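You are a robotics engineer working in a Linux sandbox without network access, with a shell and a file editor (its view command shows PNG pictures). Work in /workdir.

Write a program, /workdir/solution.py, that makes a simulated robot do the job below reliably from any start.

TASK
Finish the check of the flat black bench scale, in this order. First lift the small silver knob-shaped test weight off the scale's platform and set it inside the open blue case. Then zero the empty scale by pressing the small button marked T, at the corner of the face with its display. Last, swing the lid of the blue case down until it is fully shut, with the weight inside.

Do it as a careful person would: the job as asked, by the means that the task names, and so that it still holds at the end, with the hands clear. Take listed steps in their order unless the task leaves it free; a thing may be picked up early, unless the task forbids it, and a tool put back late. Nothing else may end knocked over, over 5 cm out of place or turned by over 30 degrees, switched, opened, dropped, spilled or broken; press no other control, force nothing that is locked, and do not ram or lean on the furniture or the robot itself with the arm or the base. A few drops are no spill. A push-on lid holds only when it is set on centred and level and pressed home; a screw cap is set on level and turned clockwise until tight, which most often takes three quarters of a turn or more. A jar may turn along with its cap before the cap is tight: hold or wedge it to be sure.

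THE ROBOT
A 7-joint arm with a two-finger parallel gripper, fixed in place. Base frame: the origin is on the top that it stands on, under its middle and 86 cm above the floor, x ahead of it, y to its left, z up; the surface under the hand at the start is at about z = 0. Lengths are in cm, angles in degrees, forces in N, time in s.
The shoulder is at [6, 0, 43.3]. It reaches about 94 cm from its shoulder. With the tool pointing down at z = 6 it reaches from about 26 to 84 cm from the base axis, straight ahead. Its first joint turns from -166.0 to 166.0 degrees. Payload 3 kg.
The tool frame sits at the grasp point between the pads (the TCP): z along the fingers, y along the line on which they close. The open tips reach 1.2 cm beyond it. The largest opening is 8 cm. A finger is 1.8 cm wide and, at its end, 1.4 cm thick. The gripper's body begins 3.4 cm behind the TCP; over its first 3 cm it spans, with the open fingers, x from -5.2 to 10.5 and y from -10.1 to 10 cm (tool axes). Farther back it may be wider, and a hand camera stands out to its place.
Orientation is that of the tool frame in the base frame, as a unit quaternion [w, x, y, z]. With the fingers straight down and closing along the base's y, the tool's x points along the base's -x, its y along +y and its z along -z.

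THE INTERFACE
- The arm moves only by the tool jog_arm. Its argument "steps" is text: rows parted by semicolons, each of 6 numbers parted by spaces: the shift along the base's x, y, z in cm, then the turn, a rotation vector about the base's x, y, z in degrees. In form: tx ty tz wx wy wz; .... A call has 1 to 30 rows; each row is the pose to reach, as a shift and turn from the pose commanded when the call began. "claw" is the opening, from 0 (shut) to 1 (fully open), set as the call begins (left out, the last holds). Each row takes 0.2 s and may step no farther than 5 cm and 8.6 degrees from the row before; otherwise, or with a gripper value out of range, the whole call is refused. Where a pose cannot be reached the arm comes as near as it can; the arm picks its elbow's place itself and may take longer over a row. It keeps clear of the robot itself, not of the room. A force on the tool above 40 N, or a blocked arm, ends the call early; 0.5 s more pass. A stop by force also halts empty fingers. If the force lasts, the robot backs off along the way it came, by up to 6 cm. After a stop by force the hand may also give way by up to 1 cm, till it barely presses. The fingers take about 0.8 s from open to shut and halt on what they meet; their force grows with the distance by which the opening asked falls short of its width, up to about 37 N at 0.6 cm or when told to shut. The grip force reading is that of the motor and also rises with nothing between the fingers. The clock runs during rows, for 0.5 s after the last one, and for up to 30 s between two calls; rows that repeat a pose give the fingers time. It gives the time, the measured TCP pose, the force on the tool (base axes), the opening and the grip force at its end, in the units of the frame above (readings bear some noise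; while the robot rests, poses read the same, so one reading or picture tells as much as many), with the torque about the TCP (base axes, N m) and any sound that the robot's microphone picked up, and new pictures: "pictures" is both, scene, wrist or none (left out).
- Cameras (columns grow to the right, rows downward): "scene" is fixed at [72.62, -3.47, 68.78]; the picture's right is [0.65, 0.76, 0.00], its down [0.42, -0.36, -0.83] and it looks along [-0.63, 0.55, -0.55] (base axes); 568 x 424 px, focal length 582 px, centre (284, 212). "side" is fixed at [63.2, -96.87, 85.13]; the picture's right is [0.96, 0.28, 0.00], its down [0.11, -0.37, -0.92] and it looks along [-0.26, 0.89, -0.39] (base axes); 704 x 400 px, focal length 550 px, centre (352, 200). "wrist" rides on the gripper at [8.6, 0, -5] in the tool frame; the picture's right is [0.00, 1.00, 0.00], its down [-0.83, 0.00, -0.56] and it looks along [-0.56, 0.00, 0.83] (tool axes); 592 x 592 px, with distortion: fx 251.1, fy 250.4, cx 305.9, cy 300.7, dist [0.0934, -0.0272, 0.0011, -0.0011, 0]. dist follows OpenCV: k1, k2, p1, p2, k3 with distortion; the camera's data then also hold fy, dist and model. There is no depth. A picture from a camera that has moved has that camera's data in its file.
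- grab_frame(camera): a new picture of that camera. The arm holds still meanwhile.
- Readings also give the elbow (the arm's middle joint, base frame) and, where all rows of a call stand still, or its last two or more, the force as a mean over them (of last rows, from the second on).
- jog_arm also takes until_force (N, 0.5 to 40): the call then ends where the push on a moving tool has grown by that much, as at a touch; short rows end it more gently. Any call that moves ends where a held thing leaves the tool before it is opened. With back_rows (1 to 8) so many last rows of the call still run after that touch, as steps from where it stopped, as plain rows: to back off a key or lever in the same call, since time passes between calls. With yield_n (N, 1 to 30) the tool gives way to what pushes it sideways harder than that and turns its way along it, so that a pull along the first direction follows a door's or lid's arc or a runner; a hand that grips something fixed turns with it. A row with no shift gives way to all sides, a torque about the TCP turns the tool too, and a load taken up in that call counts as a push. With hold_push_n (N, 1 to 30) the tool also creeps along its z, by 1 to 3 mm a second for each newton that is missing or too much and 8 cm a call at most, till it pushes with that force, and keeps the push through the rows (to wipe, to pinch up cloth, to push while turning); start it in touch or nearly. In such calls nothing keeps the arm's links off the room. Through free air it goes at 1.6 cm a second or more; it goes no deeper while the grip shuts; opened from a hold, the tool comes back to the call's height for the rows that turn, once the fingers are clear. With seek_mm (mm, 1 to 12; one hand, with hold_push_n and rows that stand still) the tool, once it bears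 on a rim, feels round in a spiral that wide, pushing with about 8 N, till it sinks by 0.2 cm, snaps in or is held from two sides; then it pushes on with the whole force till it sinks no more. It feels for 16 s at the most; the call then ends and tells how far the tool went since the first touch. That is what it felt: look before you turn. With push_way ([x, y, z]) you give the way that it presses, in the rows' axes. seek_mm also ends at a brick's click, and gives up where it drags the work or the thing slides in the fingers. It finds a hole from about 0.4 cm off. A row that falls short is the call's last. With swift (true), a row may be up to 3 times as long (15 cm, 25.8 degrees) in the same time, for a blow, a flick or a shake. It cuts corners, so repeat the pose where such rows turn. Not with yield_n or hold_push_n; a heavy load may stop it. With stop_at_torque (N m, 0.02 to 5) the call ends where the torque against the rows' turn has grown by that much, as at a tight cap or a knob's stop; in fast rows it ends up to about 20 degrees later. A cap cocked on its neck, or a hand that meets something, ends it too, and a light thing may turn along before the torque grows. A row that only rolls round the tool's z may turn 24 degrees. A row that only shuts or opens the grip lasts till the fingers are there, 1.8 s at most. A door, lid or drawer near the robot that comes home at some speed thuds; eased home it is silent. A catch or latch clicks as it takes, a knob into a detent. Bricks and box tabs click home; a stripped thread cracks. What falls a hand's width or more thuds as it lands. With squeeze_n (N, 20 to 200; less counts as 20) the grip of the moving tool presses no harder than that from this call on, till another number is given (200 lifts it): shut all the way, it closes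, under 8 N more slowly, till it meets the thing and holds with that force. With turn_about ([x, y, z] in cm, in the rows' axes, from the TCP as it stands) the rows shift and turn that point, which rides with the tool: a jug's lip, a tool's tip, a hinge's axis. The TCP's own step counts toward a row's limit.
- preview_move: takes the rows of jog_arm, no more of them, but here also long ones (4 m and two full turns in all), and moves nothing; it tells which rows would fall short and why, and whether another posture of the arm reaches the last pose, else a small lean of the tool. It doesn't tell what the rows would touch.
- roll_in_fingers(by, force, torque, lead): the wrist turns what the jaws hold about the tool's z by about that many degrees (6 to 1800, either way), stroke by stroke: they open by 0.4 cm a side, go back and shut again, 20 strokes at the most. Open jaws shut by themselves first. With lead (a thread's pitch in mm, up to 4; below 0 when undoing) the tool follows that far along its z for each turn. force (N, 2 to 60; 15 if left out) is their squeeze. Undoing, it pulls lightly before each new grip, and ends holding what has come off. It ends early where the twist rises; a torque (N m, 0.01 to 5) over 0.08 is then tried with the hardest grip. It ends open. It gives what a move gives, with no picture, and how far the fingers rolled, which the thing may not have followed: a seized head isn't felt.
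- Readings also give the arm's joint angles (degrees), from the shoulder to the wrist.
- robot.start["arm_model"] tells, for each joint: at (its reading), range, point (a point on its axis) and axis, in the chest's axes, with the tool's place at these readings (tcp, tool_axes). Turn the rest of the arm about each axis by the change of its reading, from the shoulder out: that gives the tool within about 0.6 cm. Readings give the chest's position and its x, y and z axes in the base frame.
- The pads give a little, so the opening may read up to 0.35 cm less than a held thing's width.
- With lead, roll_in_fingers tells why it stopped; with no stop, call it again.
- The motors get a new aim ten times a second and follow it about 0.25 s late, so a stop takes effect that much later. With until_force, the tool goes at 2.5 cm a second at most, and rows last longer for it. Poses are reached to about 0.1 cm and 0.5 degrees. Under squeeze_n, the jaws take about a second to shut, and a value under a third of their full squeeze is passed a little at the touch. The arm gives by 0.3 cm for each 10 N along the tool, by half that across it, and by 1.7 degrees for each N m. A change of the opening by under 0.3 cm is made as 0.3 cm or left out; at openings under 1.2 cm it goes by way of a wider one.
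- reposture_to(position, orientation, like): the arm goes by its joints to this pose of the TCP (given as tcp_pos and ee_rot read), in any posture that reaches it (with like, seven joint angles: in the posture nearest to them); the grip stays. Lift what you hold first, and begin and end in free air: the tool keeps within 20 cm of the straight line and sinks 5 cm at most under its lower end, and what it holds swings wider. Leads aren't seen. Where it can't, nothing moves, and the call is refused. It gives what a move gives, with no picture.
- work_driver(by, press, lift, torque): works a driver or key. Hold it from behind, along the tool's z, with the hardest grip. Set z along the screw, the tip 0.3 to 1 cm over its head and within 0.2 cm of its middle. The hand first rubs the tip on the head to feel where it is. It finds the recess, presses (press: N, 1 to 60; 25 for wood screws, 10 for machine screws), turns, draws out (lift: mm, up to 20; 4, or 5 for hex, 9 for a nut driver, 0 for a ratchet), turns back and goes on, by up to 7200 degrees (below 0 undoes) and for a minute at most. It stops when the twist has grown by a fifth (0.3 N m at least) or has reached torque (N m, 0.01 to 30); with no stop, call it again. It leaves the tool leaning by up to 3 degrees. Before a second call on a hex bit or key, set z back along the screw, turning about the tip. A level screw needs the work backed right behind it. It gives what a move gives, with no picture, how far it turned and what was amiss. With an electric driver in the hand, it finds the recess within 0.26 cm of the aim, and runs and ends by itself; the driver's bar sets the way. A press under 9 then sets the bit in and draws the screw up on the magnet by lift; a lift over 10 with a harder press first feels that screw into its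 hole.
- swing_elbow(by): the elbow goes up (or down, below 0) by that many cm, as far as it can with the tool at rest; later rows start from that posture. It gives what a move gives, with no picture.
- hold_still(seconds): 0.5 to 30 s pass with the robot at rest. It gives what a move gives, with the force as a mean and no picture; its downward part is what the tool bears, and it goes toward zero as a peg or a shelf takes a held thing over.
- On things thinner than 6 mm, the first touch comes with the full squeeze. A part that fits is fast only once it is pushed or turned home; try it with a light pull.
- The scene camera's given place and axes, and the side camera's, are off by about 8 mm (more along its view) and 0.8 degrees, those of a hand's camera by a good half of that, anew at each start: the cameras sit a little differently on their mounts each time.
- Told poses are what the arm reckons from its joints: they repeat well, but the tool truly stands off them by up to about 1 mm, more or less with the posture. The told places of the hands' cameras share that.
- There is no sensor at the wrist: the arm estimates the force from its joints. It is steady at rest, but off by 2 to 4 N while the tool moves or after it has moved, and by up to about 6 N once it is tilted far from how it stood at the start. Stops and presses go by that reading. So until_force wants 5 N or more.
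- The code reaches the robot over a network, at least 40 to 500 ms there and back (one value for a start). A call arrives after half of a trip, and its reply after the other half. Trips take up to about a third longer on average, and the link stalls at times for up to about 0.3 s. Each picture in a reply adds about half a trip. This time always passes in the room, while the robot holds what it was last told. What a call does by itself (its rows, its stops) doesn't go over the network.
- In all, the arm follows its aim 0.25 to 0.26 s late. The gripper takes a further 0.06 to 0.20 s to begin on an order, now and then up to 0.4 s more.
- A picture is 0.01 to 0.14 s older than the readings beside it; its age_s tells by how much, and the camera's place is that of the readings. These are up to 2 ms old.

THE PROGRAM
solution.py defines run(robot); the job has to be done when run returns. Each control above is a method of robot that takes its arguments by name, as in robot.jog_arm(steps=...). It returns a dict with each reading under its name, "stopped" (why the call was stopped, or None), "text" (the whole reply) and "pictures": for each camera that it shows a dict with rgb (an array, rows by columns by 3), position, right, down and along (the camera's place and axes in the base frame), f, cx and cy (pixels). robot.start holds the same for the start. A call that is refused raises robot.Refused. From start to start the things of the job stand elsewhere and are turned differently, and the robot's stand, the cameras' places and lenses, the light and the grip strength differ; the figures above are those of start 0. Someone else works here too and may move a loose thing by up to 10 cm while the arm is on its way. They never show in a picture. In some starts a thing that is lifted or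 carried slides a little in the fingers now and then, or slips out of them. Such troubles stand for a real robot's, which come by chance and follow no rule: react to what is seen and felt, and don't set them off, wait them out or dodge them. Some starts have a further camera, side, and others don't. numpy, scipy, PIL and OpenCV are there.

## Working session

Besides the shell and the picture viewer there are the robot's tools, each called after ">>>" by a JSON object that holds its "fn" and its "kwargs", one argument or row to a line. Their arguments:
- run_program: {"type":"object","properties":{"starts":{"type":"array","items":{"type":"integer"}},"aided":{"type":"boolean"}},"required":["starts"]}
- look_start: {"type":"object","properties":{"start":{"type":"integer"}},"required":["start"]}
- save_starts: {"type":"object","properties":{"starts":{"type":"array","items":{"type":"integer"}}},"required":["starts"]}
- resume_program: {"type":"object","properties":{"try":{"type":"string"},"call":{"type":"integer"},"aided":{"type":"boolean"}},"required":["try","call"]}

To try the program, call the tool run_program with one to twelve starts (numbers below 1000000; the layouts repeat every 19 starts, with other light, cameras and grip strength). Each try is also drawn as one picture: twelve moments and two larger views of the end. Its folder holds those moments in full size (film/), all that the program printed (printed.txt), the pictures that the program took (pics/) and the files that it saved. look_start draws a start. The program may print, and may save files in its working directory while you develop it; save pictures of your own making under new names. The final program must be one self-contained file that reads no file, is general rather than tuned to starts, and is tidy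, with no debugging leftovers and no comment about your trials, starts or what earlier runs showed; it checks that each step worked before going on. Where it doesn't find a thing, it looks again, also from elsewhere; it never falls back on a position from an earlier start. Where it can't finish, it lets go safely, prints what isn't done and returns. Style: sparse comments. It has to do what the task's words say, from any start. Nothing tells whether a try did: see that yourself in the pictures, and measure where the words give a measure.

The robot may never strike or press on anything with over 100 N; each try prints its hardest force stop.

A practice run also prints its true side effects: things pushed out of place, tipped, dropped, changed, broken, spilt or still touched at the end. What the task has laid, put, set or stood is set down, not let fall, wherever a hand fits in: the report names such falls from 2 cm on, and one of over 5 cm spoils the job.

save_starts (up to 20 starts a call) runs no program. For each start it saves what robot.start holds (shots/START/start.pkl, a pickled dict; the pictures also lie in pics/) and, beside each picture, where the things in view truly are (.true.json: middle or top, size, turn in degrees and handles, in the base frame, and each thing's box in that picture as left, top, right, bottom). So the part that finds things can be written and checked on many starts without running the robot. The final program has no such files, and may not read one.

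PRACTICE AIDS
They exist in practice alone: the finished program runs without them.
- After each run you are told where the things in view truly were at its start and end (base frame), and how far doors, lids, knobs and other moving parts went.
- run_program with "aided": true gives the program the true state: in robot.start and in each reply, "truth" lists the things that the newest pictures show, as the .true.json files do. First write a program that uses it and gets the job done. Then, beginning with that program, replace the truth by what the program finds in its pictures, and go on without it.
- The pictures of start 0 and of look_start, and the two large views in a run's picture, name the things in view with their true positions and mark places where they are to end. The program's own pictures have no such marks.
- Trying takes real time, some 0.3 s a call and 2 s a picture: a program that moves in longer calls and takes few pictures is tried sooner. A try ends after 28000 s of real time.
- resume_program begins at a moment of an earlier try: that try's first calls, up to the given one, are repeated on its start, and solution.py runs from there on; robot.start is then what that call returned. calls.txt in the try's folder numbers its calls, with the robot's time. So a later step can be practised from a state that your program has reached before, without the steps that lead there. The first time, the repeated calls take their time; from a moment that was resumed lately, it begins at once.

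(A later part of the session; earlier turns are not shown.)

```bash
cd /workdir && ls && wc -l src/*.py && cat v/id1.txt | tail -100; ps aux | grep t_id | head
```

```text
build.sh
dev.py
exp_drop.py
exp_head.py
exp_sweep.py
kin0.py
lib.py
mont.py
pics
rep.py
runs
shots
solution.py
src
src_v1
start0
summ.py
t_bl.py
t_btn.py
t_draw.py
t_fit.py
t_id.py
t_id2.py
t_ov.py
t_pics.py
t_plan.py
t_shape.py
t_start.py
t_tr.py
t_w.py
t_wall.py
t_wshape.py
t_wv.py
tile.py
v
  121 src/a_base.py
  119 src/b_arm.py
  113 src/c_view.py
  332 src/d_find.py
  285 src/e_plan.py
  323 src/f_job.py
   49 src/z_dev.py
 1342 total
008_start38 [0.0, -0.2, -0.1] [0.1, -0.1, -0.0, -0.2] 0.92/0.96 0.65/0.11 0.97 || [0.0, -0.2, -0.1] [0.1, -0.1, 0.0, -0.2] 0.92/0.97 0.65/0.11 0.97 || [-0.0, -0.2, 0.2] [0.0, -0.1, 0.2, -0.2] 0.92/0.96 0.92/0.96 0.97 ||
008_start39 [0.0, -0.0, 0.1] [-0.0, -0.1, -0.0, 0.1] 0.94/0.92 0.65/0.06 0.90 || [0.1, -0.0, -0.1] [0.0, -0.1, -0.3, 0.1] 0.94/0.92 0.65/0.06 0.90 || [0.0, -0.0, 0.1] [-0.0, -0.1, 0.0, 0.1] 0.94/0.92 0.65/0.06 0.90 ||
008_start40 [0.1, -0.1, -0.3] [0.1, -0.3, -0.2, -0.2] 0.93/0.96 0.62/0.06 0.92 || [0.2, -0.2, -1.0] [0.2, -0.5, -0.9, -0.2] 0.93/0.96 0.62/0.06 0.92 || [0.2, -0.2, -1.0] [0.2, -0.5, -0.9, -0.2] 0.93/0.96 0.62/0.06 0.92 ||
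008_start41 [0.0, -0.2, -0.0] [0.0, -0.1, 0.1, 0.1] 0.92/0.97 0.63/0.15 0.93 || [0.1, -0.2, -0.4] [0.1, -0.2, -0.3, 0.1] 0.92/0.97 0.63/0.15 0.93 || [-0.0, -0.1, 0.4] [-0.0, 0.0, 0.5, 0.1] 0.92/0.97 0.63/0.15 0.93 ||
008_start42 [-0.0, -0.2, -0.1] [0.1, 0.0, 0.3, 0.5] 0.93/0.97 0.69/0.17 0.90 || [0.0, -0.2, -0.4] [0.1, 0.0, -0.0, 0.6] 0.93/0.97 0.69/0.17 0.90 || [26.8, -25.5, 93.1] [0.1, -0.0, -0.0, 0.8] 0.55/0.35 0.38/0.33 0.86 ||
008_start43 [0.2, -0.0, -0.0] [-0.0, -0.1, 0.0, 0.0] 0.96/0.97 0.67/0.15 0.96 || [0.1, 0.0, 0.5] [-0.1, -0.0, 0.5, 0.0] 0.87/0.89 0.63/0.19 0.88 || [0.1, 0.0, 0.4] [-0.1, -0.0, 0.5, 0.1] 0.87/0.89 0.63/0.18 0.88 ||
008_start44 [0.2, -0.2, -0.4] [0.1, -0.2, -0.2, 0.0] 0.92/0.97 0.58/0.00 0.95 || [0.1, -0.1, 0.0] [0.0, -0.1, 0.2, 0.0] 0.92/0.97 0.62/0.29 0.95 || [0.2, -0.2, -0.6] [0.1, -0.2, -0.4, 0.0] 0.92/0.97 0.61/0.29 0.95 ||
008_start45 [0.2, -0.1, -0.6] [-0.1, -0.3, -0.2, 0.9] 0.96/0.97 0.64/0.05 0.90 || [0.0, -0.0, 0.2] [-0.2, -0.1, 0.7, 0.9] 0.96/0.97 0.64/0.05 0.90 || [0.0, -0.0, 0.2] [-0.2, -0.1, 0.7, 0.9] 0.96/0.97 0.64/0.05 0.91 ||
008_start46 [-0.0, -0.1, -0.1] [0.1, 0.0, -0.3, 0.7] 0.93/0.96 0.63/0.04 0.84 || [0.1, -0.1, -0.6] [0.2, -0.1, -0.8, 0.8] 0.93/0.96 0.63/0.04 0.84 || [0.0, -0.1, -0.5] [0.2, -0.1, -0.7, 0.7] 0.93/0.96 0.63/0.04 0.84 ||
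008_start47 [0.0, -0.2, -0.2] [-0.0, -0.1, -0.1, -0.2] 0.95/0.97 0.65/0.18 0.89 || [0.1, -0.2, -0.5] [-0.0, -0.2, -0.5, -0.2] 0.95/0.97 0.65/0.18 0.89 || [0.9, 16.7, -92.2] [0.1, -0.7, -2.2, -0.2] 0.35/0.13 0.27/0.00 0.69 ||
008_start48 [0.0, -0.1, -0.3] [0.1, -0.2, -0.3, 0.1] 0.93/0.97 0.65/0.09 0.89 || [-0.0, -0.1, -0.0] [0.1, -0.1, 0.0, 0.1] 0.93/0.97 0.65/0.08 0.89 || [0.0, -0.0, -0.3] [0.1, -0.2, -0.2, 0.6] 0.62/0.68 0.47/0.14 0.69 ||
008_start49 [0.0, -0.1, 0.0] [0.2, -0.1, -0.4, 0.1] 0.93/0.97 0.63/0.02 0.94 || [0.0, -0.1, -0.3] [0.2, -0.2, -0.7, 0.0] 0.93/0.97 0.63/0.02 0.94 || [0.0, 0.0, 1.5] [0.1, 0.4, 1.0, 0.0] 0.84/0.85 0.61/0.10 0.87 ||
agent     3456  0.0  0.0   4320  2700 ?        S    20:58   0:00 grep t_id
```

```bash
cd /workdir && cat src/f_job.py
```

```text
class Hand:
    """Moves the tool through poses and takes pictures."""

    def __init__(self, robot):
        self.robot, self.arm = robot, Arm(robot.start)
        self.errors = {name: np.zeros(6) for name in robot.start["pictures"]}
        self.clicks = 0
        self.note(robot.start)

    def note(self, reply):
        self.joints, self.width = np.array(reply["joint angles"]), reply["grip_width"]
        axes = Rotation.from_quat(np.roll(reply["ee_rot"], -1)).as_matrix()
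        self.pose = pose_of(reply["tcp_pos"], axes, self.arm.bearing(reply["tcp_pos"]) - self.joints[6])
        self.clicks += "click" in str(reply.get("heard"))
        return reply

    def jog(self, poses, **options):
        turns = Rotation.from_matrix(tool_axes(poses) @ tool_axes(self.pose).T).as_rotvec(degrees=True)
        rows = np.hstack([poses[:, :3] - self.pose[:3], turns])
        steps = "; ".join(" ".join(f"{value:.3f}" for value in row) for row in rows)
        try:
            return self.note(self.robot.jog_arm(steps=steps, **options))
        except self.robot.Refused as refusal:
            raise Surprise(f"a move was refused: {refusal}") from refusal

    def move(self, way, shift=2.5, **options):
        """Follows the way. Gives the reason if it was stopped."""
        poses = between([self.pose, *way], shift, 7.0)[1:]
        for part in np.array_split(poses, (len(poses) + 21) // 22):
            stopped = self.jog(part, **options)["stopped"]
            if stopped:
                return stopped
        return None

    def go(self, way, shift=2.5, **options):
        """Follows a way on which nothing should stop the tool."""
        stopped = self.move(way, shift, **options)
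        if stopped or np.linalg.norm(self.pose[:3] - way[-1][:3]) > 1.0:
            raise Surprise(stopped or "the arm fell short")

    def feel(self, goal, force=6.0):
        """Creeps towards the goal until it touches something."""
        self.move([goal], 0.2, until_force=force)

    def grip(self, opening):
        self.jog(np.tile(self.pose, (5, 1)), claw=opening / 8.0, squeeze_n=SQUEEZE)

    def reposture(self, joints):
        position, axes = (part[0] for part in self.arm.forward(joints)[0][6])
        orientation = np.roll(Rotation.from_matrix(axes).as_quat(), 1)
        with contextlib.suppress(self.robot.Refused):
            reply = self.robot.reposture_to(position=position.tolist(), orientation=orientation.tolist(), like=joints.tolist())
            if self.note(reply)["stopped"]:
                raise Surprise(reply["stopped"])

    def views(self, pictures):
        views = []
        for name, picture in pictures.items():
            centres, radii = self.arm.spheres(self.joints, self.width, camera=name != "wrist")
            views.append(View(name, picture, self.errors.setdefault(name, np.zeros(6)), centres[0], radii))
        return views

    def look(self, side=True):
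        pictures = dict(self.jog(np.tile(self.pose, (2, 1)), pictures="both")["pictures"])
        if side and "side" in self.errors:
            pictures.update(self.robot.grab_frame(camera="side")["pictures"])
        return self.views(pictures)


class Job:
    """The steps of the job. Each makes one attempt and tells whether its result has been confirmed."""

    def __init__(self, robot):
        self.hand = Hand(robot)
        self.plan = Planner(self.hand.arm)
        self.open_angle = LID_OPEN
        self.weight = self.weight_near = self.taken_at = None
        self.views = self.hand.views(robot.start["pictures"])
        self.unsure, self.surveyed, self.surveys = True, False, 0
        self.zeroed, self.misses = False, 0
        self.slid = self.latched = False
        self.identify(self.views)

    def persist(self, step, attempts):
        """Repeats a step until it is confirmed; after a surprise, everything is looked at afresh."""
        trouble = "it could not be confirmed"
        for _ in range(attempts):
            try:
                self.surveyed = self.unsure
                if self.unsure:
                    self.withdraw()
                    self.survey()
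                if step():
                    return
            except Surprise as surprise:
                debug('SURPRISE', surprise)
                self.unsure, trouble = True, surprise
        raise Unfinished(trouble)

    def identify(self, views):
        """Seeks scale and case afresh and fits the cameras' errors. Tells whether both are certain."""
        def fitted(scale):
            for error in self.hand.errors.values():
                error[:] = 0.0
            return refine(views, scale, rough_case, calibrate=self.hand.errors)

        rough_case = search_case(views[-5:], LID_OPEN)
        scale, case, fit = fitted(max(search_scale(views[-5:]) or [None], key=lambda scale: fitted(scale)[2]["scale"]))
        debug('identify', scale, case, fit, self.hand.errors)
        self.plan.scale = scale if fit["scale"] > 0.5 else self.plan.scale
        self.plan.case = case if fit["case"] > 0.35 else self.plan.case
        return fit["scale"] > 0.7 and fit["case"] > 0.6

    def track(self, views, needed):
        """Follows scale and case into new pictures. Tells whether they are where they were."""
        plan, before = self.plan, np.vstack(self.plan.things())
        case = follow_case(views, plan.case, self.open_angle)
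        plan.case = plan.case if case is None else case
        scale = follow_scale(views, plan.scale, plan.case)
        plan.scale = plan.scale if scale is None else scale
        for name, place in (("case", case), ("scale", scale)):
            if place is None and name in needed:
                raise Surprise(f"the {name} was not seen")
        return np.linalg.norm(np.vstack(plan.things()) - before, axis=1).max() < 1.5

    def survey(self):
        """Looks at everything from above and from three sides, each time from another place."""
        hand, plan = self.hand, self.plan
        height, twist = SURVEY_HEIGHT + 2.5 * (self.surveys % 3), (0.0, 20.0, -20.0, 10.0)[self.surveys % 4]
        self.surveys += 1
        home = plan.home(height) if plan.things() else at_height(hand.pose * [1, 1, 1, 0, 0, 0], height + 6.0)
        home[3] = hand.arm.bearing(home) + twist
        if plan.edges:
            self.travel(home, 8.0)
        poses = home + np.outer([60.0, 0.0, -60.0], [0, 0, 0, 1 if hand.pose[3] > home[3] else -1, 0, 0])
        for joints in plan.joint_route(hand.joints, hand.arm.solve(poses[0])[0][0]):
            hand.reposture(joints)
        views = []
        for i, pose in enumerate(poses):
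            hand.go([pose], claw=1.0)
            views += hand.look(side=i == len(poses) - 1)
        if plan.edges:
            self.track(views, ("scale", "case"))
        elif self.identify(views):
            plan.edges, plan.indoors = find_bench(views, plan.things()), np.vstack(plan.things())
            self.open_angle, self.weight_near = plan.case[3], plan.scale
            debug('edges', plan.edges)
        else:
            raise Surprise("the scale and the open case were not both found")
        if plan.case[3]:
            self.weight = find_weight(views, plan.scale, plan.case, self.weight_near, (15.0, 40.0))
        self.unsure = False

    def travel(self, goal, opening):
        self.hand.go(self.plan.route(self.hand.pose, goal, opening)[1:], claw=opening / 8.0)

    def approach(self, pose, opening, needed):
        """Goes to the pose and looks. Tells whether all is still as it was planned."""
        self.travel(pose, opening)
        self.views = self.hand.look()
        return self.track(self.views, () if self.surveyed else (needed,))

    def withdraw(self):
        """Puts back what is still held and draws the hand away."""
        hand = self.hand
        if self.taken_at is not None:
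            self.weight_near = hand.pose
            hand.grip(0.0)
            if hand.width > EMPTY:
                grip = grip_height(self.weight)
                hand.move([raised(hand.pose, 1.0)], 1.0)
                hand.move(self.plan.carry_route(hand.pose, self.taken_at, grip), 1.6)
                hand.feel(at_height(hand.pose, grip - 0.5))
                hand.grip(OPENING)
                self.weight_near = hand.pose
            self.taken_at = None
        if hand.pose[2] < CLEAR_HEIGHT:
            hand.move([drawn_back(hand.pose, 5.0)], 1.0)

    def stow(self):
        plan, known = self.plan, self.weight
        if known is None:
            raise Surprise("the weight was not found")
        if not plan.case[3]:
            raise Unfinished("the lid is down")
        inside = outside_rim(plan.case, known.foot) < -1.0
        if inside and self.surveyed:
            return True
        pose, cost = plan.set_down(STEM_GRIP, 0.0) if inside else plan.pick(known)
        if cost > 2 * HIT:
            raise Surprise("the hand has no room at the weight")
        steady = self.approach(raised(pose, 6.5), OPENING, "case" if inside else "scale")
        self.weight = found = find_weight(self.views, plan.scale, plan.case, known.foot, (13.0,))
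        alike = found is not None and np.linalg.norm(found.foot - known.foot) < 1.2 and found.tilt == known.tilt
        if not alike and (found is None or found.score < 0.4):
            raise Surprise("the weight was not seen")
        self.weight_near = found.foot
        if outside_rim(plan.case, found.foot) < -1.0:
            return True
        if steady and alike and not inside and (not found.tilt or abs(wrap(found.yaw - known.yaw)) < 30):
            self.take(pose + [*(found.foot - known.foot), 0.0, 0.0, 0.0])
            self.set_down()
        return False

    def take(self, pose):
        hand = self.hand
        hand.go([raised(pose, 3.0)], 1.5)
        hand.go([pose], 0.4, until_force=8.0)
        self.zeroed, self.taken_at = False, pose
        hand.grip(0.0)
        debug('width', hand.width)
        if not EMPTY < hand.width < (3.4 if self.weight.tilt else 2.0):
            self.taken_at = None
            hand.grip(OPENING)
            raise Surprise("the weight was not gripped")

    def set_down(self):
        hand, plan, grip = self.hand, self.plan, grip_height(self.weight)
        hand.go([plan.carried(self.taken_at, grip)], 1.0)
        self.track(hand.look(), ())
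        steady = False
        for _ in range(3):
            if steady or hand.width < EMPTY:
                break
            place = plan.set_down(grip, self.taken_at[5])[0]
            hand.go(plan.carry_route(hand.pose, place, grip)[1:], 1.6)
            steady = self.track(hand.look(), ())
        if not steady or hand.width < EMPTY:
            raise Surprise("the weight did not arrive over the case")
        hand.go([raised(place, 1.4)], 0.4, until_force=8.0)
        hand.feel(raised(place, -0.5))
        debug('set down', hand.width, hand.pose[2] - place[2])
        hand.grip(OPENING)
        self.taken_at, self.weight_near = None, place
        self.weight = self.weight._replace(foot=place[:3] - grip * UP)
        hand.go([raised(hand.pose, 6.5)], 1.5)

    def press(self, point, force):
        """Presses on a point. Gives how far above it the fingertips stopped, and whether something clicked."""
        hand, pose = self.hand, self.plan.press(point)[0]
        self.travel(raised(pose, 3.0), 0.0)
        clicks = hand.clicks
        hand.move([raised(pose, 1.0)], 0.4, until_force=8.0)
        hand.feel(raised(pose, -0.4 - 0.03 * force), force)
        height = hand.pose[2] - pose[2]
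        hand.go([raised(pose, 5.0)], 1.5)
        debug('pressed', height, hand.clicks - clicks)
        return height, hand.clicks > clicks

    def tare(self):
        plan = self.plan
        if not self.zeroed and self.approach(raised(plan.press(to_world(plan.scale, BUTTON))[0], 6.0), 0.0, "scale"):
            self.zeroed = self.press(to_world(plan.scale, BUTTON), min(6.0 + 3.0 * self.misses, 15.0))[1]
            if not self.zeroed:
                self.misses += 1
                raise Surprise("the button did not click")
        return self.zeroed

    def make_room(self):
        """Draws the case a little away from a wall that is close behind its lid."""
        hand, plan = self.hand, self.plan
        slide = None if self.slid else plan.slide(self.weight_near)
        if slide is None:
            return True
        start, end, case = slide
        if not self.approach(raised(start, 5.0), 0.0, "case"):
            return False
        hand.go([start], 0.4, until_force=8.0)
        self.slid = True
        hand.move([end], 0.4, until_force=10.0)
        plan.case, free = case, 0.75 * hand.pose + 0.25 * start
        hand.go([free, raised(free, 6.0)], 1.0)
        self.track(hand.look(), ("case",))
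        return True

    def swing_lid(self):
        hand, plan = self.hand, self.plan
        stages, cost = plan.sweep()
        if cost > 2 * HIT:
            raise Surprise("the hand has no room behind the lid")
        if self.approach(drawn_back(stages[0], 5.0), 0.0, "case"):
            stages = plan.sweep()[0]
            self.travel(drawn_back(stages[0], 5.0), 0.0)
            hand.go([stages[0]], 0.4, until_force=7.0)
            clicks = hand.clicks
            hand.go(stages[1:], 0.8)
            hand.go([raised(hand.pose, 4.0)])
            views = hand.look()
            self.latched = hand.clicks > clicks
            self.track(views, ("case",))

    def shut(self):
        plan = self.plan
        if plan.case[3]:
            if self.make_room():
                self.swing_lid()
            return False
        if not self.approach(raised(plan.press(to_world(plan.case, LID_FRONT))[0], 4.0), 0.0, "case"):
            return False
        height, _ = self.press(to_world(plan.case, LID_FRONT), 6.0 if self.latched else 20.0)
        self.latched = abs(height) < 0.35
        return self.approach(plan.home(), 8.0, "case") and self.latched

    def give_up(self):
        with contextlib.suppress(Surprise):
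            self.withdraw()
            if self.plan.edges:
                self.travel(self.plan.home(), 8.0)


def run(robot):
    job = Job(robot)
    # The weight is checked once more before the lid hides it; if it had to be fetched again, so is the zero.
    steps = [(job.stow, "set the weight in the case"), (job.tare, "zero the scale")] * 2 + [(job.shut, "shut the lid")]
    for i, (step, _) in enumerate(steps):
        try:
            job.persist(step, 10)
        except Unfinished as trouble:
            job.give_up()
            print(f"Not done ({trouble}):", ", ".join(dict.fromkeys(name for _, name in steps[i:])))
            return
```

```bash
cd /workdir && cat src/a_base.py src/b_arm.py src/c_view.py
```

```text
"""Stow the test weight in the blue case, zero the scale, then shut the case.

Lengths are in cm and angles in degrees. A tool pose is [x, y, z, yaw, roll, pitch]: the
fingers point down, the yaw turns them about the vertical, roll and pitch lean them about
the tool's own x and y.
"""
import contextlib
import copy
import itertools
from collections import namedtuple

import cv2
import numpy as np
from scipy import ndimage, sparse
from scipy.optimize import least_squares, minimize
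from scipy.sparse.csgraph import dijkstra
from scipy.spatial.transform import Rotation

UP = np.array([0.0, 0.0, 1.0])
TIP = 1.2

# Shapes in each thing's own frame. A section is (height, half length, half width, corner radius).
SCALE_TOP = 1.8
SCALE_HALF = np.array([8.5, 11.0])
SCALE_SECTIONS = [(0.3, 8.3, 10.7, 2.0), (1.7, 8.5, 10.97, 2.0)]
BUTTON = np.array([5.5, -8.6, 2.1])
WEIGHT_PARTS = [[(0.0, 1.35), (0.3, 1.5), (0.8, 1.5), (1.25, 0.6)], [(1.25, 0.55), (2.7, 0.78)]]
WEIGHT_LIES = 115.0
CASE_FLOOR, CASE_RIM = 0.4, 4.3
CASE_SECTIONS = [(0.0, 9.3, 5.8, 1.8), (1.0, 9.9, 6.35, 2.3), (CASE_RIM, 10.45, 6.87, 2.45)]
HINGE = np.array([0.0, 7.1, 4.5])
LID_SECTIONS = [(0.0, 10.45, 6.8, 2.35), (2.0, 10.28, 6.6, 2.1), (2.65, 9.75, 6.1, 2.0), (3.0, 9.25, 5.6, 1.8)]
LID_ROUNDING, LID_OPEN, LID_TIPPED = 1.1, 105.0, 52.0
LID_FRONT = np.array([0.0, -3.5, 7.5])

STEM_GRIP, HEAD_GRIP, OPENING, EMPTY = 2.45, 1.55, 5.0, 0.7
CARRY_CLEARANCE, SQUEEZE = 1.3, 30.0
CLEAR_HEIGHT, SURVEY_HEIGHT = 24.0, 27.0
HOOK_GAP, HOOK_DEPTH, SLIDE = 0.55, 0.5, 2.8
HIT = 25.0

# The foot is the point on the ground under the middle of the weight's head.
Weight = namedtuple("Weight", "score foot tilt yaw")


def debug(*a):
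    pass


class Surprise(Exception):
    """The arm met something, fell short or lost its load, or a thing was not seen."""


class Unfinished(Exception):
    """A step could not be done."""


def turn(axis, degrees):
    return Rotation.from_rotvec(np.multiply.outer(np.radians(degrees), axis)).as_matrix()


def wrap(degrees):
    return (degrees + 180.0) % 360.0 - 180.0


def heading(vector):
    return np.degrees(np.arctan2(vector[..., 1], vector[..., 0]))


def to_world(place, points):
    return np.asarray(points) @ turn(UP, place[2]).T + [place[0], place[1], 0.0]


def to_local(place, points):
    return (np.asarray(points) - [place[0], place[1], 0.0]) @ turn(UP, place[2])


def swing(points, angle):
    """Turns points of the shut lid about the hinge, in the case's frame."""
    return (np.asarray(points) - HINGE) @ turn([-1.0, 0.0, 0.0], angle).T + HINGE


def hull_points(sections):
    arc = np.radians(np.linspace(0, 90, 6))
    return np.array([[sx * (a - r + r * np.cos(t)), sy * (b - r + r * np.sin(t)), z]
                     for z, a, b, r in sections for sx in (1, -1) for sy in (1, -1) for t in arc])


def box_distance(points, half, radius=0.0):
    q = np.abs(points) - np.asarray(half) + radius
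    return np.linalg.norm(np.maximum(q, 0), axis=-1) + np.minimum(q.max(axis=-1), 0) - radius


def prism_distance(flat, z, low, high):
    tall = np.maximum(low - z, z - high)
    return np.hypot(np.maximum(flat, 0), np.maximum(tall, 0)) + np.minimum(np.maximum(flat, tall), 0)


def outside_scale(scale, points):
    return box_distance(to_local(scale, points)[..., :2], SCALE_HALF, 2.0)


def outside_rim(case, points):
    return box_distance(to_local(case, points)[..., :2], [10.2, 6.6], 2.0)


def case_distance(case, points):
    """The distance to the case's walls, its lid and the lid's tab."""
    walls = prism_distance(np.abs(outside_rim(case, points)) - 0.4, points[..., 2], 0.0, CASE_RIM + 0.1)
    local = swing(to_local(case, points), -case[3]) - HINGE * UP
    lid = prism_distance(box_distance(local[..., :2], [9.4, 5.7], 1.2), local[..., 2], -1.0, 1.9) - LID_ROUNDING
    tab = box_distance(local - [0.0, -7.0, 0.65], [3.1, 0.45, 0.5])
    return np.minimum.reduce([walls, np.maximum(lid, -local[..., 2]), tab])


SCALE_HULL = hull_points(SCALE_SECTIONS)
DISPLAY_HULL = hull_points([(SCALE_TOP, 3.07, 1.25, 0.05)]) + [0.0, -8.8, 0.0]
BUTTON_HULL = hull_points([(-0.3, 0.9, 0.9, 0.9), (0.0, 0.9, 0.9, 0.9)]) + BUTTON
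CASE_HULL = hull_points(CASE_SECTIONS)
LID_HULL = hull_points(LID_SECTIONS) + [0.0, 0.0, HINGE[2]]


# The arm as spheres (x, y, z, radius), in the frames of links 2 to 6 and of the tool.
LINK_SPHERES = {
    1: [(0, 0, 3, 6), (0, 0, 8, 5.5), (0, -12, 0, 6), (0, -17, 0, 6)],
    2: [(0, 0, -6, 6), (0, 0, -10, 6), (8.25, 6, 0, 5.5), (8.25, 2, 0, 5.5)],
    3: [(0, 0, 2, 5.5), (0, 0, 6, 5.5), (-8.25, 9.5, 0, 6), (-8.25, 6, 0, 5.5)],
    4: [(0, 3, 0, 5.4), (0, 5.6, 0, 5.3), (0, 8.2, 0, 5.1), (0, 0, -22, 6), (0, 5.2, -18, 5),
        (0, 8, -13, 4), (0, 9, -7, 4)],
    5: [(0, 0, 0.8, 5.2), (8.8, 3.5, 0, 4.8), (8.8, 0, 0, 4.8), (8.8, -3, 0, 4.7), (4.4, 0, 0, 5)],
}
CAMERA_SPHERES = [(8.9, y, -6.0, 1.5) for y in (-0.5, 0.5)] + [(7, 0, -7, 0.8), (5, 0, -7.7, 0.8)]
BODY_SPHERES = (
    [(0, y, -5.4, 2.1) for y in np.linspace(-8, 8, 9)]
    + [(0, y, -8.2, 2.9 - abs(y) / 15) for y in np.linspace(-7.5, 7.5, 7)]
    + [(x, y, z, 1.0) for x in (-1.1, 1.1) for y in (-9.1, 9.1) for z in (-4.4, -9.5)]
    + [(-4.3, y, z, 1.0) for y in (-0.7, 0.7) for z in (-4.5, -6.7)]
    + [(0, 0, -13.5, 4.6), (0, 7.5, -11, 1.8)] + [(x, -7, -12.4, 2.1) for x in (-1.3, 1.3)])
FINGER_SPHERES = [(-0.3, 0.7, 0.55, 0.65), (0.3, 0.7, 0.55, 0.65), (0, 0.75, -0.3, 0.92),
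                  (0, 0.95, -1.2, 1.0), (0, 1.3, -2.1, 1.1), (0, 1.5, -3, 1.2)]
FINGERS = 2 * len(FINGER_SPHERES)
# The robot's own plate, and the post on it.
STAND_MIDDLE, STAND_HALF, STAND_TOP = np.array([-2.4, 4.2]), np.array([17.0, 17.3]), 10.0
POST_MIDDLE, POST_RADIUS = np.array([-15.5, 17.0]), 3.5


def hand_spheres(opening, camera=True):
    fingers = [(x, side * (y + opening / 2), z, r) for x, y, z, r in FINGER_SPHERES for side in (1, -1)]
    return np.array(fingers + BODY_SPHERES + (CAMERA_SPHERES if camera else []))


def tool_axes(poses):
    poses = np.asarray(poses, float)
    lean = np.stack([poses[..., 4], poses[..., 5], 0 * poses[..., 5]], axis=-1)
    lean = Rotation.from_rotvec(lean.reshape(-1, 3), degrees=True).as_matrix()
    axes = turn(UP, poses[..., 3].ravel()) @ np.diag([-1.0, 1.0, -1.0]) @ lean
    return axes.reshape(poses.shape[:-1] + (3, 3))


def pose_of(position, axes, near_yaw):
    lean = Rotation.align_vectors(axes[:, 2], -UP)[0]
    upright = lean.inv().as_matrix() @ axes
    yaw = near_yaw + wrap(heading(-upright[:, 0]) - near_yaw)
    return np.array([*position, yaw, *(lean.as_rotvec(degrees=True) @ upright)[:2]])


def place_spheres(origins, axes, spheres):
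    return origins[:, None] + (axes @ spheres[:, :3].T).transpose(0, 2, 1)


def between(poses, shift=1.5, angle=5.0):
    """The poses along straight legs through the given ones, at most so far apart."""
    out = [np.asarray(poses[0], float)]
    for goal in poses[1:]:
        step = goal - out[-1]
        count = int(max(np.linalg.norm(step[:3]) / shift, np.linalg.norm(step[3:]) / angle)) + 1
        out += list(np.linspace(out[-1], goal, count + 1)[1:])
    return np.array(out)


class Arm:
    """Kinematics, for many postures at once."""

    def __init__(self, start):
        model = start["arm_model"]
        chest, origin = np.array(start["chest axes"]), np.array(start["chest position"])
        self.points = np.array(model["point"]) @ chest + origin
        axes = np.array(model["axis"]) @ chest
        self.axes = a = axes / np.linalg.norm(axes, axis=1, keepdims=True)
        self.at, self.limits = np.array(model["at"]), np.array(model["range"])
        tool = np.array(model["tool_axes"]) @ chest
        self.origins = np.vstack([self.points[:6], np.array(model["tcp"]) @ chest + origin])
        self.bases = []
        for z, y in [(a[0], a[1]), (a[1], -a[2]), (a[2], a[3]), (-a[3], a[4]), (a[4], a[5]),
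                     (-a[5], -a[6]), (tool[2] / np.linalg.norm(tool[2]), tool[1])]:
            x = np.cross(y, z) / np.linalg.norm(np.cross(y, z))
            self.bases.append(np.column_stack([x, np.cross(z, x), z]))

    def forward(self, q):
        """Each link's origin and axes (the last is the tool), and the Jacobian."""
        q = np.atleast_2d(q)
        rot, shift = np.tile(np.eye(3), (len(q), 1, 1)), np.zeros((len(q), 3))
        frames, screws = [], []
        for i, (point, axis) in enumerate(zip(self.points, self.axes)):
            pivot = rot @ point + shift
            screws.append((pivot, rot @ axis))
            rot = rot @ turn(axis, q[:, i] - self.at[i])
            shift = pivot - rot @ point
            frames.append((rot @ self.origins[i] + shift, rot @ self.bases[i]))
        columns = [np.hstack([np.cross(a, frames[6][0] - p) / 40.0, a]) for p, a in screws]
        return frames, np.stack(columns, axis=-1)

    def solve(self, poses, seed=None, rounds=9):
        """Joint angles for the poses, elbow up or near the seed, and their room to the limits."""
        poses = np.atleast_2d(poses)
        q = np.tile([0.0, 10.0, 0.0, 135.0, 0.0, 35.0, 0.0] if seed is None else seed, (len(poses), 1))
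        if seed is None:
            q[:, 0] = self.bearing(poses)
            q[:, 6] = q[:, 0] - poses[:, 3]
        target = tool_axes(poses)
        for _ in range(rounds):
            frames, jacobian = self.forward(q)
            twist = Rotation.from_matrix(target @ frames[6][1].transpose(0, 2, 1)).as_rotvec()
            error = np.hstack([(poses[:, :3] - frames[6][0]) / 40.0, twist])
            gram = jacobian @ jacobian.transpose(0, 2, 1) + 1e-4 * np.eye(6)
            step = np.degrees(jacobian.transpose(0, 2, 1) @ np.linalg.solve(gram, error[..., None]))[..., 0]
            q += step / np.maximum(np.abs(step).max(axis=1, keepdims=True) / 20.0, 1.0)
        room = np.minimum(q - self.limits[:, 0], self.limits[:, 1] - q).min(axis=1)
        return q, np.where(np.linalg.norm(error, axis=1) < 0.02, room, -99.0)

    def bearing(self, points):
        return heading(np.asarray(points)[..., :2] - self.points[0, :2])

    def spheres(self, q, opening, camera=True):
        """Centres and radii, fingers first."""
        frames, _ = self.forward(q)
        parts = [(6, hand_spheres(opening, camera))] + [(i, np.array(s, float)) for i, s in LINK_SPHERES.items()]
        centres = [place_spheres(*frames[i], s) for i, s in parts]
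        return np.concatenate(centres, axis=1), np.concatenate([s[:, 3] for _, s in parts])


def sample(image, pixels, outside=np.nan):
    flat = np.nan_to_num(pixels.reshape(-1, 2), nan=-9.0)
    values = ndimage.map_coordinates(image, [flat[:, 1], flat[:, 0]], order=1, cval=outside)
    return values.reshape(pixels.shape[:-1])


class View:
    """One picture. `error` is its camera's mounting error, shared by that camera's pictures."""

    def __init__(self, name, picture, error, centres, radii):
        self.name, self.error = name, error
        self.told_origin = np.array(picture["position"], float)
        self.told_axes = np.array([picture[key] for key in ("right", "down", "along")], float)
        self.focal = np.array([picture["f"], picture.get("fy", picture["f"])])
        self.centre = np.array([picture["cx"], picture["cy"]]) - 0.5
        self.dist = np.array(picture.get("dist", np.zeros(5)), float)
        self.rgb = rgb = cv2.GaussianBlur(picture["rgb"].astype(np.float32), (0, 0), 0.6)
        self.grey = rgb.mean(axis=2)
        self.tint = cv2.GaussianBlur(rgb[..., 2] - rgb[..., 0], (0, 0), 0.6)
        chroma = (self.tint - 4) / (rgb[..., 2] + rgb[..., 0] + 1)
        cast = np.median(np.append(chroma[chroma < 0.15], 0.0))
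        self.blue = (chroma > cast + 0.28) & (rgb[..., 2] > 1.25 * rgb[..., 1])
        self.red = rgb[..., 0] > 1.7 * rgb[..., 1:].max(axis=2) + 5
        self.free = self.uncovered(centres, radii)

    def uncovered(self, centres, radii):
        """Where the robot does not hide the room."""
        rows, columns = self.grey.shape
        rays = self.rays(np.stack(np.meshgrid(np.arange(2, columns, 4), np.arange(2, rows, 4)), axis=-1))
        offsets = centres - self.origin
        along = rays @ offsets.T
        margin = 0.55 if self.name == "wrist" else 1.8
        hidden = ((along > 0) & ((offsets ** 2).sum(axis=1) - along ** 2 < (radii + margin) ** 2)).any(axis=-1)
        return cv2.resize(1 - hidden.astype(np.float32), (columns, rows), interpolation=cv2.INTER_NEAREST)

    @property
    def origin(self):
        return self.told_origin + self.error[:3] @ self.told_axes

    @property
    def axes(self):
        return cv2.Rodrigues(np.radians(self.error[3:]))[0] @ self.told_axes

    def rays(self, pixels):
        flat = ((pixels - self.centre) / self.focal).reshape(-1, 1, 2)
        flat = cv2.undistortPoints(flat, np.eye(3), self.dist).reshape(np.shape(pixels))
        rays = np.concatenate([flat, np.ones_like(flat[..., :1])], axis=-1) @ self.axes
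        return rays / np.linalg.norm(rays, axis=-1, keepdims=True)

    def on_level(self, pixels, z):
        rays = self.rays(pixels)
        return self.origin + rays * (z - self.origin[2]) / np.minimum(rays[..., 2:], -0.02)

    def project(self, points):
        local = (points - self.origin) @ self.axes.T
        x, y = np.moveaxis(local[..., :2] / np.maximum(local[..., 2:], 1e-3), -1, 0)
        k1, k2, p1, p2, k3 = self.dist
        r2 = x * x + y * y
        gain = np.where(r2 < 3.2, 1 + r2 * (k1 + r2 * (k2 + r2 * k3)), np.nan)
        bent = [x * gain + 2 * p1 * x * y + p2 * (r2 + 2 * x * x), y * gain + p1 * (r2 + 2 * y * y) + 2 * p2 * x * y]
        return np.stack(bent, axis=-1) * self.focal + self.centre

    def read(self, image, points):
        """The image's values at points in the room; NaN where they are not in sight."""
        pixels = self.project(points)
        return np.where(sample(self.free, pixels, 0.0) > 0.99, sample(image, pixels), np.nan)

    def flatten(self, points, towards):
        """Perspective coordinates for a camera at this place that is aimed at `towards`."""
        z = (towards - self.origin) / np.linalg.norm(towards - self.origin)
        x = np.cross(z, self.axes[1]) / np.linalg.norm(np.cross(z, self.axes[1]))
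        local = (points - self.origin) @ np.array([x, np.cross(z, x), z]).T
        return (local[..., :2] / np.maximum(local[..., 2:], 0.1)).astype(np.float32)

    def outline(self, hull, spacing=0.7):
        """Points on a convex body's silhouette, and the way it runs at each."""
        ring = hull[cv2.convexHull(self.flatten(hull, hull.mean(axis=0)), returnPoints=False)[:, 0]]
        sides = np.roll(ring, -1, axis=0) - ring
        lengths = np.linalg.norm(sides, axis=1)
        ends = np.cumsum(lengths)
        along = np.arange(spacing / 2, ends[-1], spacing)
        i = np.searchsorted(ends, along)
        ways = sides[i] / lengths[i, None]
        return ring[i] + ways * (along - ends[i] + lengths[i])[:, None], ways

    def covered(self, hull, points, margin=0.012):
        """Which points overlap a convex body in the picture."""
        middle = hull.mean(axis=0)
        ring = cv2.convexHull(self.flatten(hull, middle))
        return np.array([cv2.pointPolygonTest(ring, (float(x), float(y)), True) > -margin
                         for x, y in self.flatten(points, middle)], bool)

    def edges(self, image, points, ways, reach, least):
        """Seeks the steepest outward fall of the image across an outline.

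        Gives the outward normals, the pixels found, which were in sight and which had an edge.
        """
        pixels = self.project(points)
        tangents = self.project(points + 0.05 * ways) - pixels
        tangents /= np.linalg.norm(tangents, axis=1, keepdims=True)
        normals = np.column_stack([tangents[:, 1], -tangents[:, 0]])
        steps = np.arange(-reach - 1.5, reach + 1.6, 0.5)
        lines = pixels[:, None] + normals[:, None] * steps[:, None]
        profile = sum(sample(image, lines + k * tangents[:, None]) for k in (-1, 0, 1)) / 3
        in_sight = np.isfinite(profile).all(axis=1) & (sample(self.free, lines, 0.0) > 0.99).all(axis=1)
        fall = np.nan_to_num(profile[:, :-4] - profile[:, 4:])
        best = fall[:, 1:-1].argmax(axis=1) + 1
        before, peak, after = (fall[np.arange(len(fall)), best + k] for k in (-1, 0, 1))
        fine = 0.5 * (before - after) / np.minimum(before - 2 * peak + after, -1e-6)
        found = pixels + normals * (steps[best + 2] + 0.5 * np.clip(fine, -1, 1))[:, None]
        return normals, found, in_sight, in_sight & (peak > least) & (peak >= np.maximum(before, after))
```

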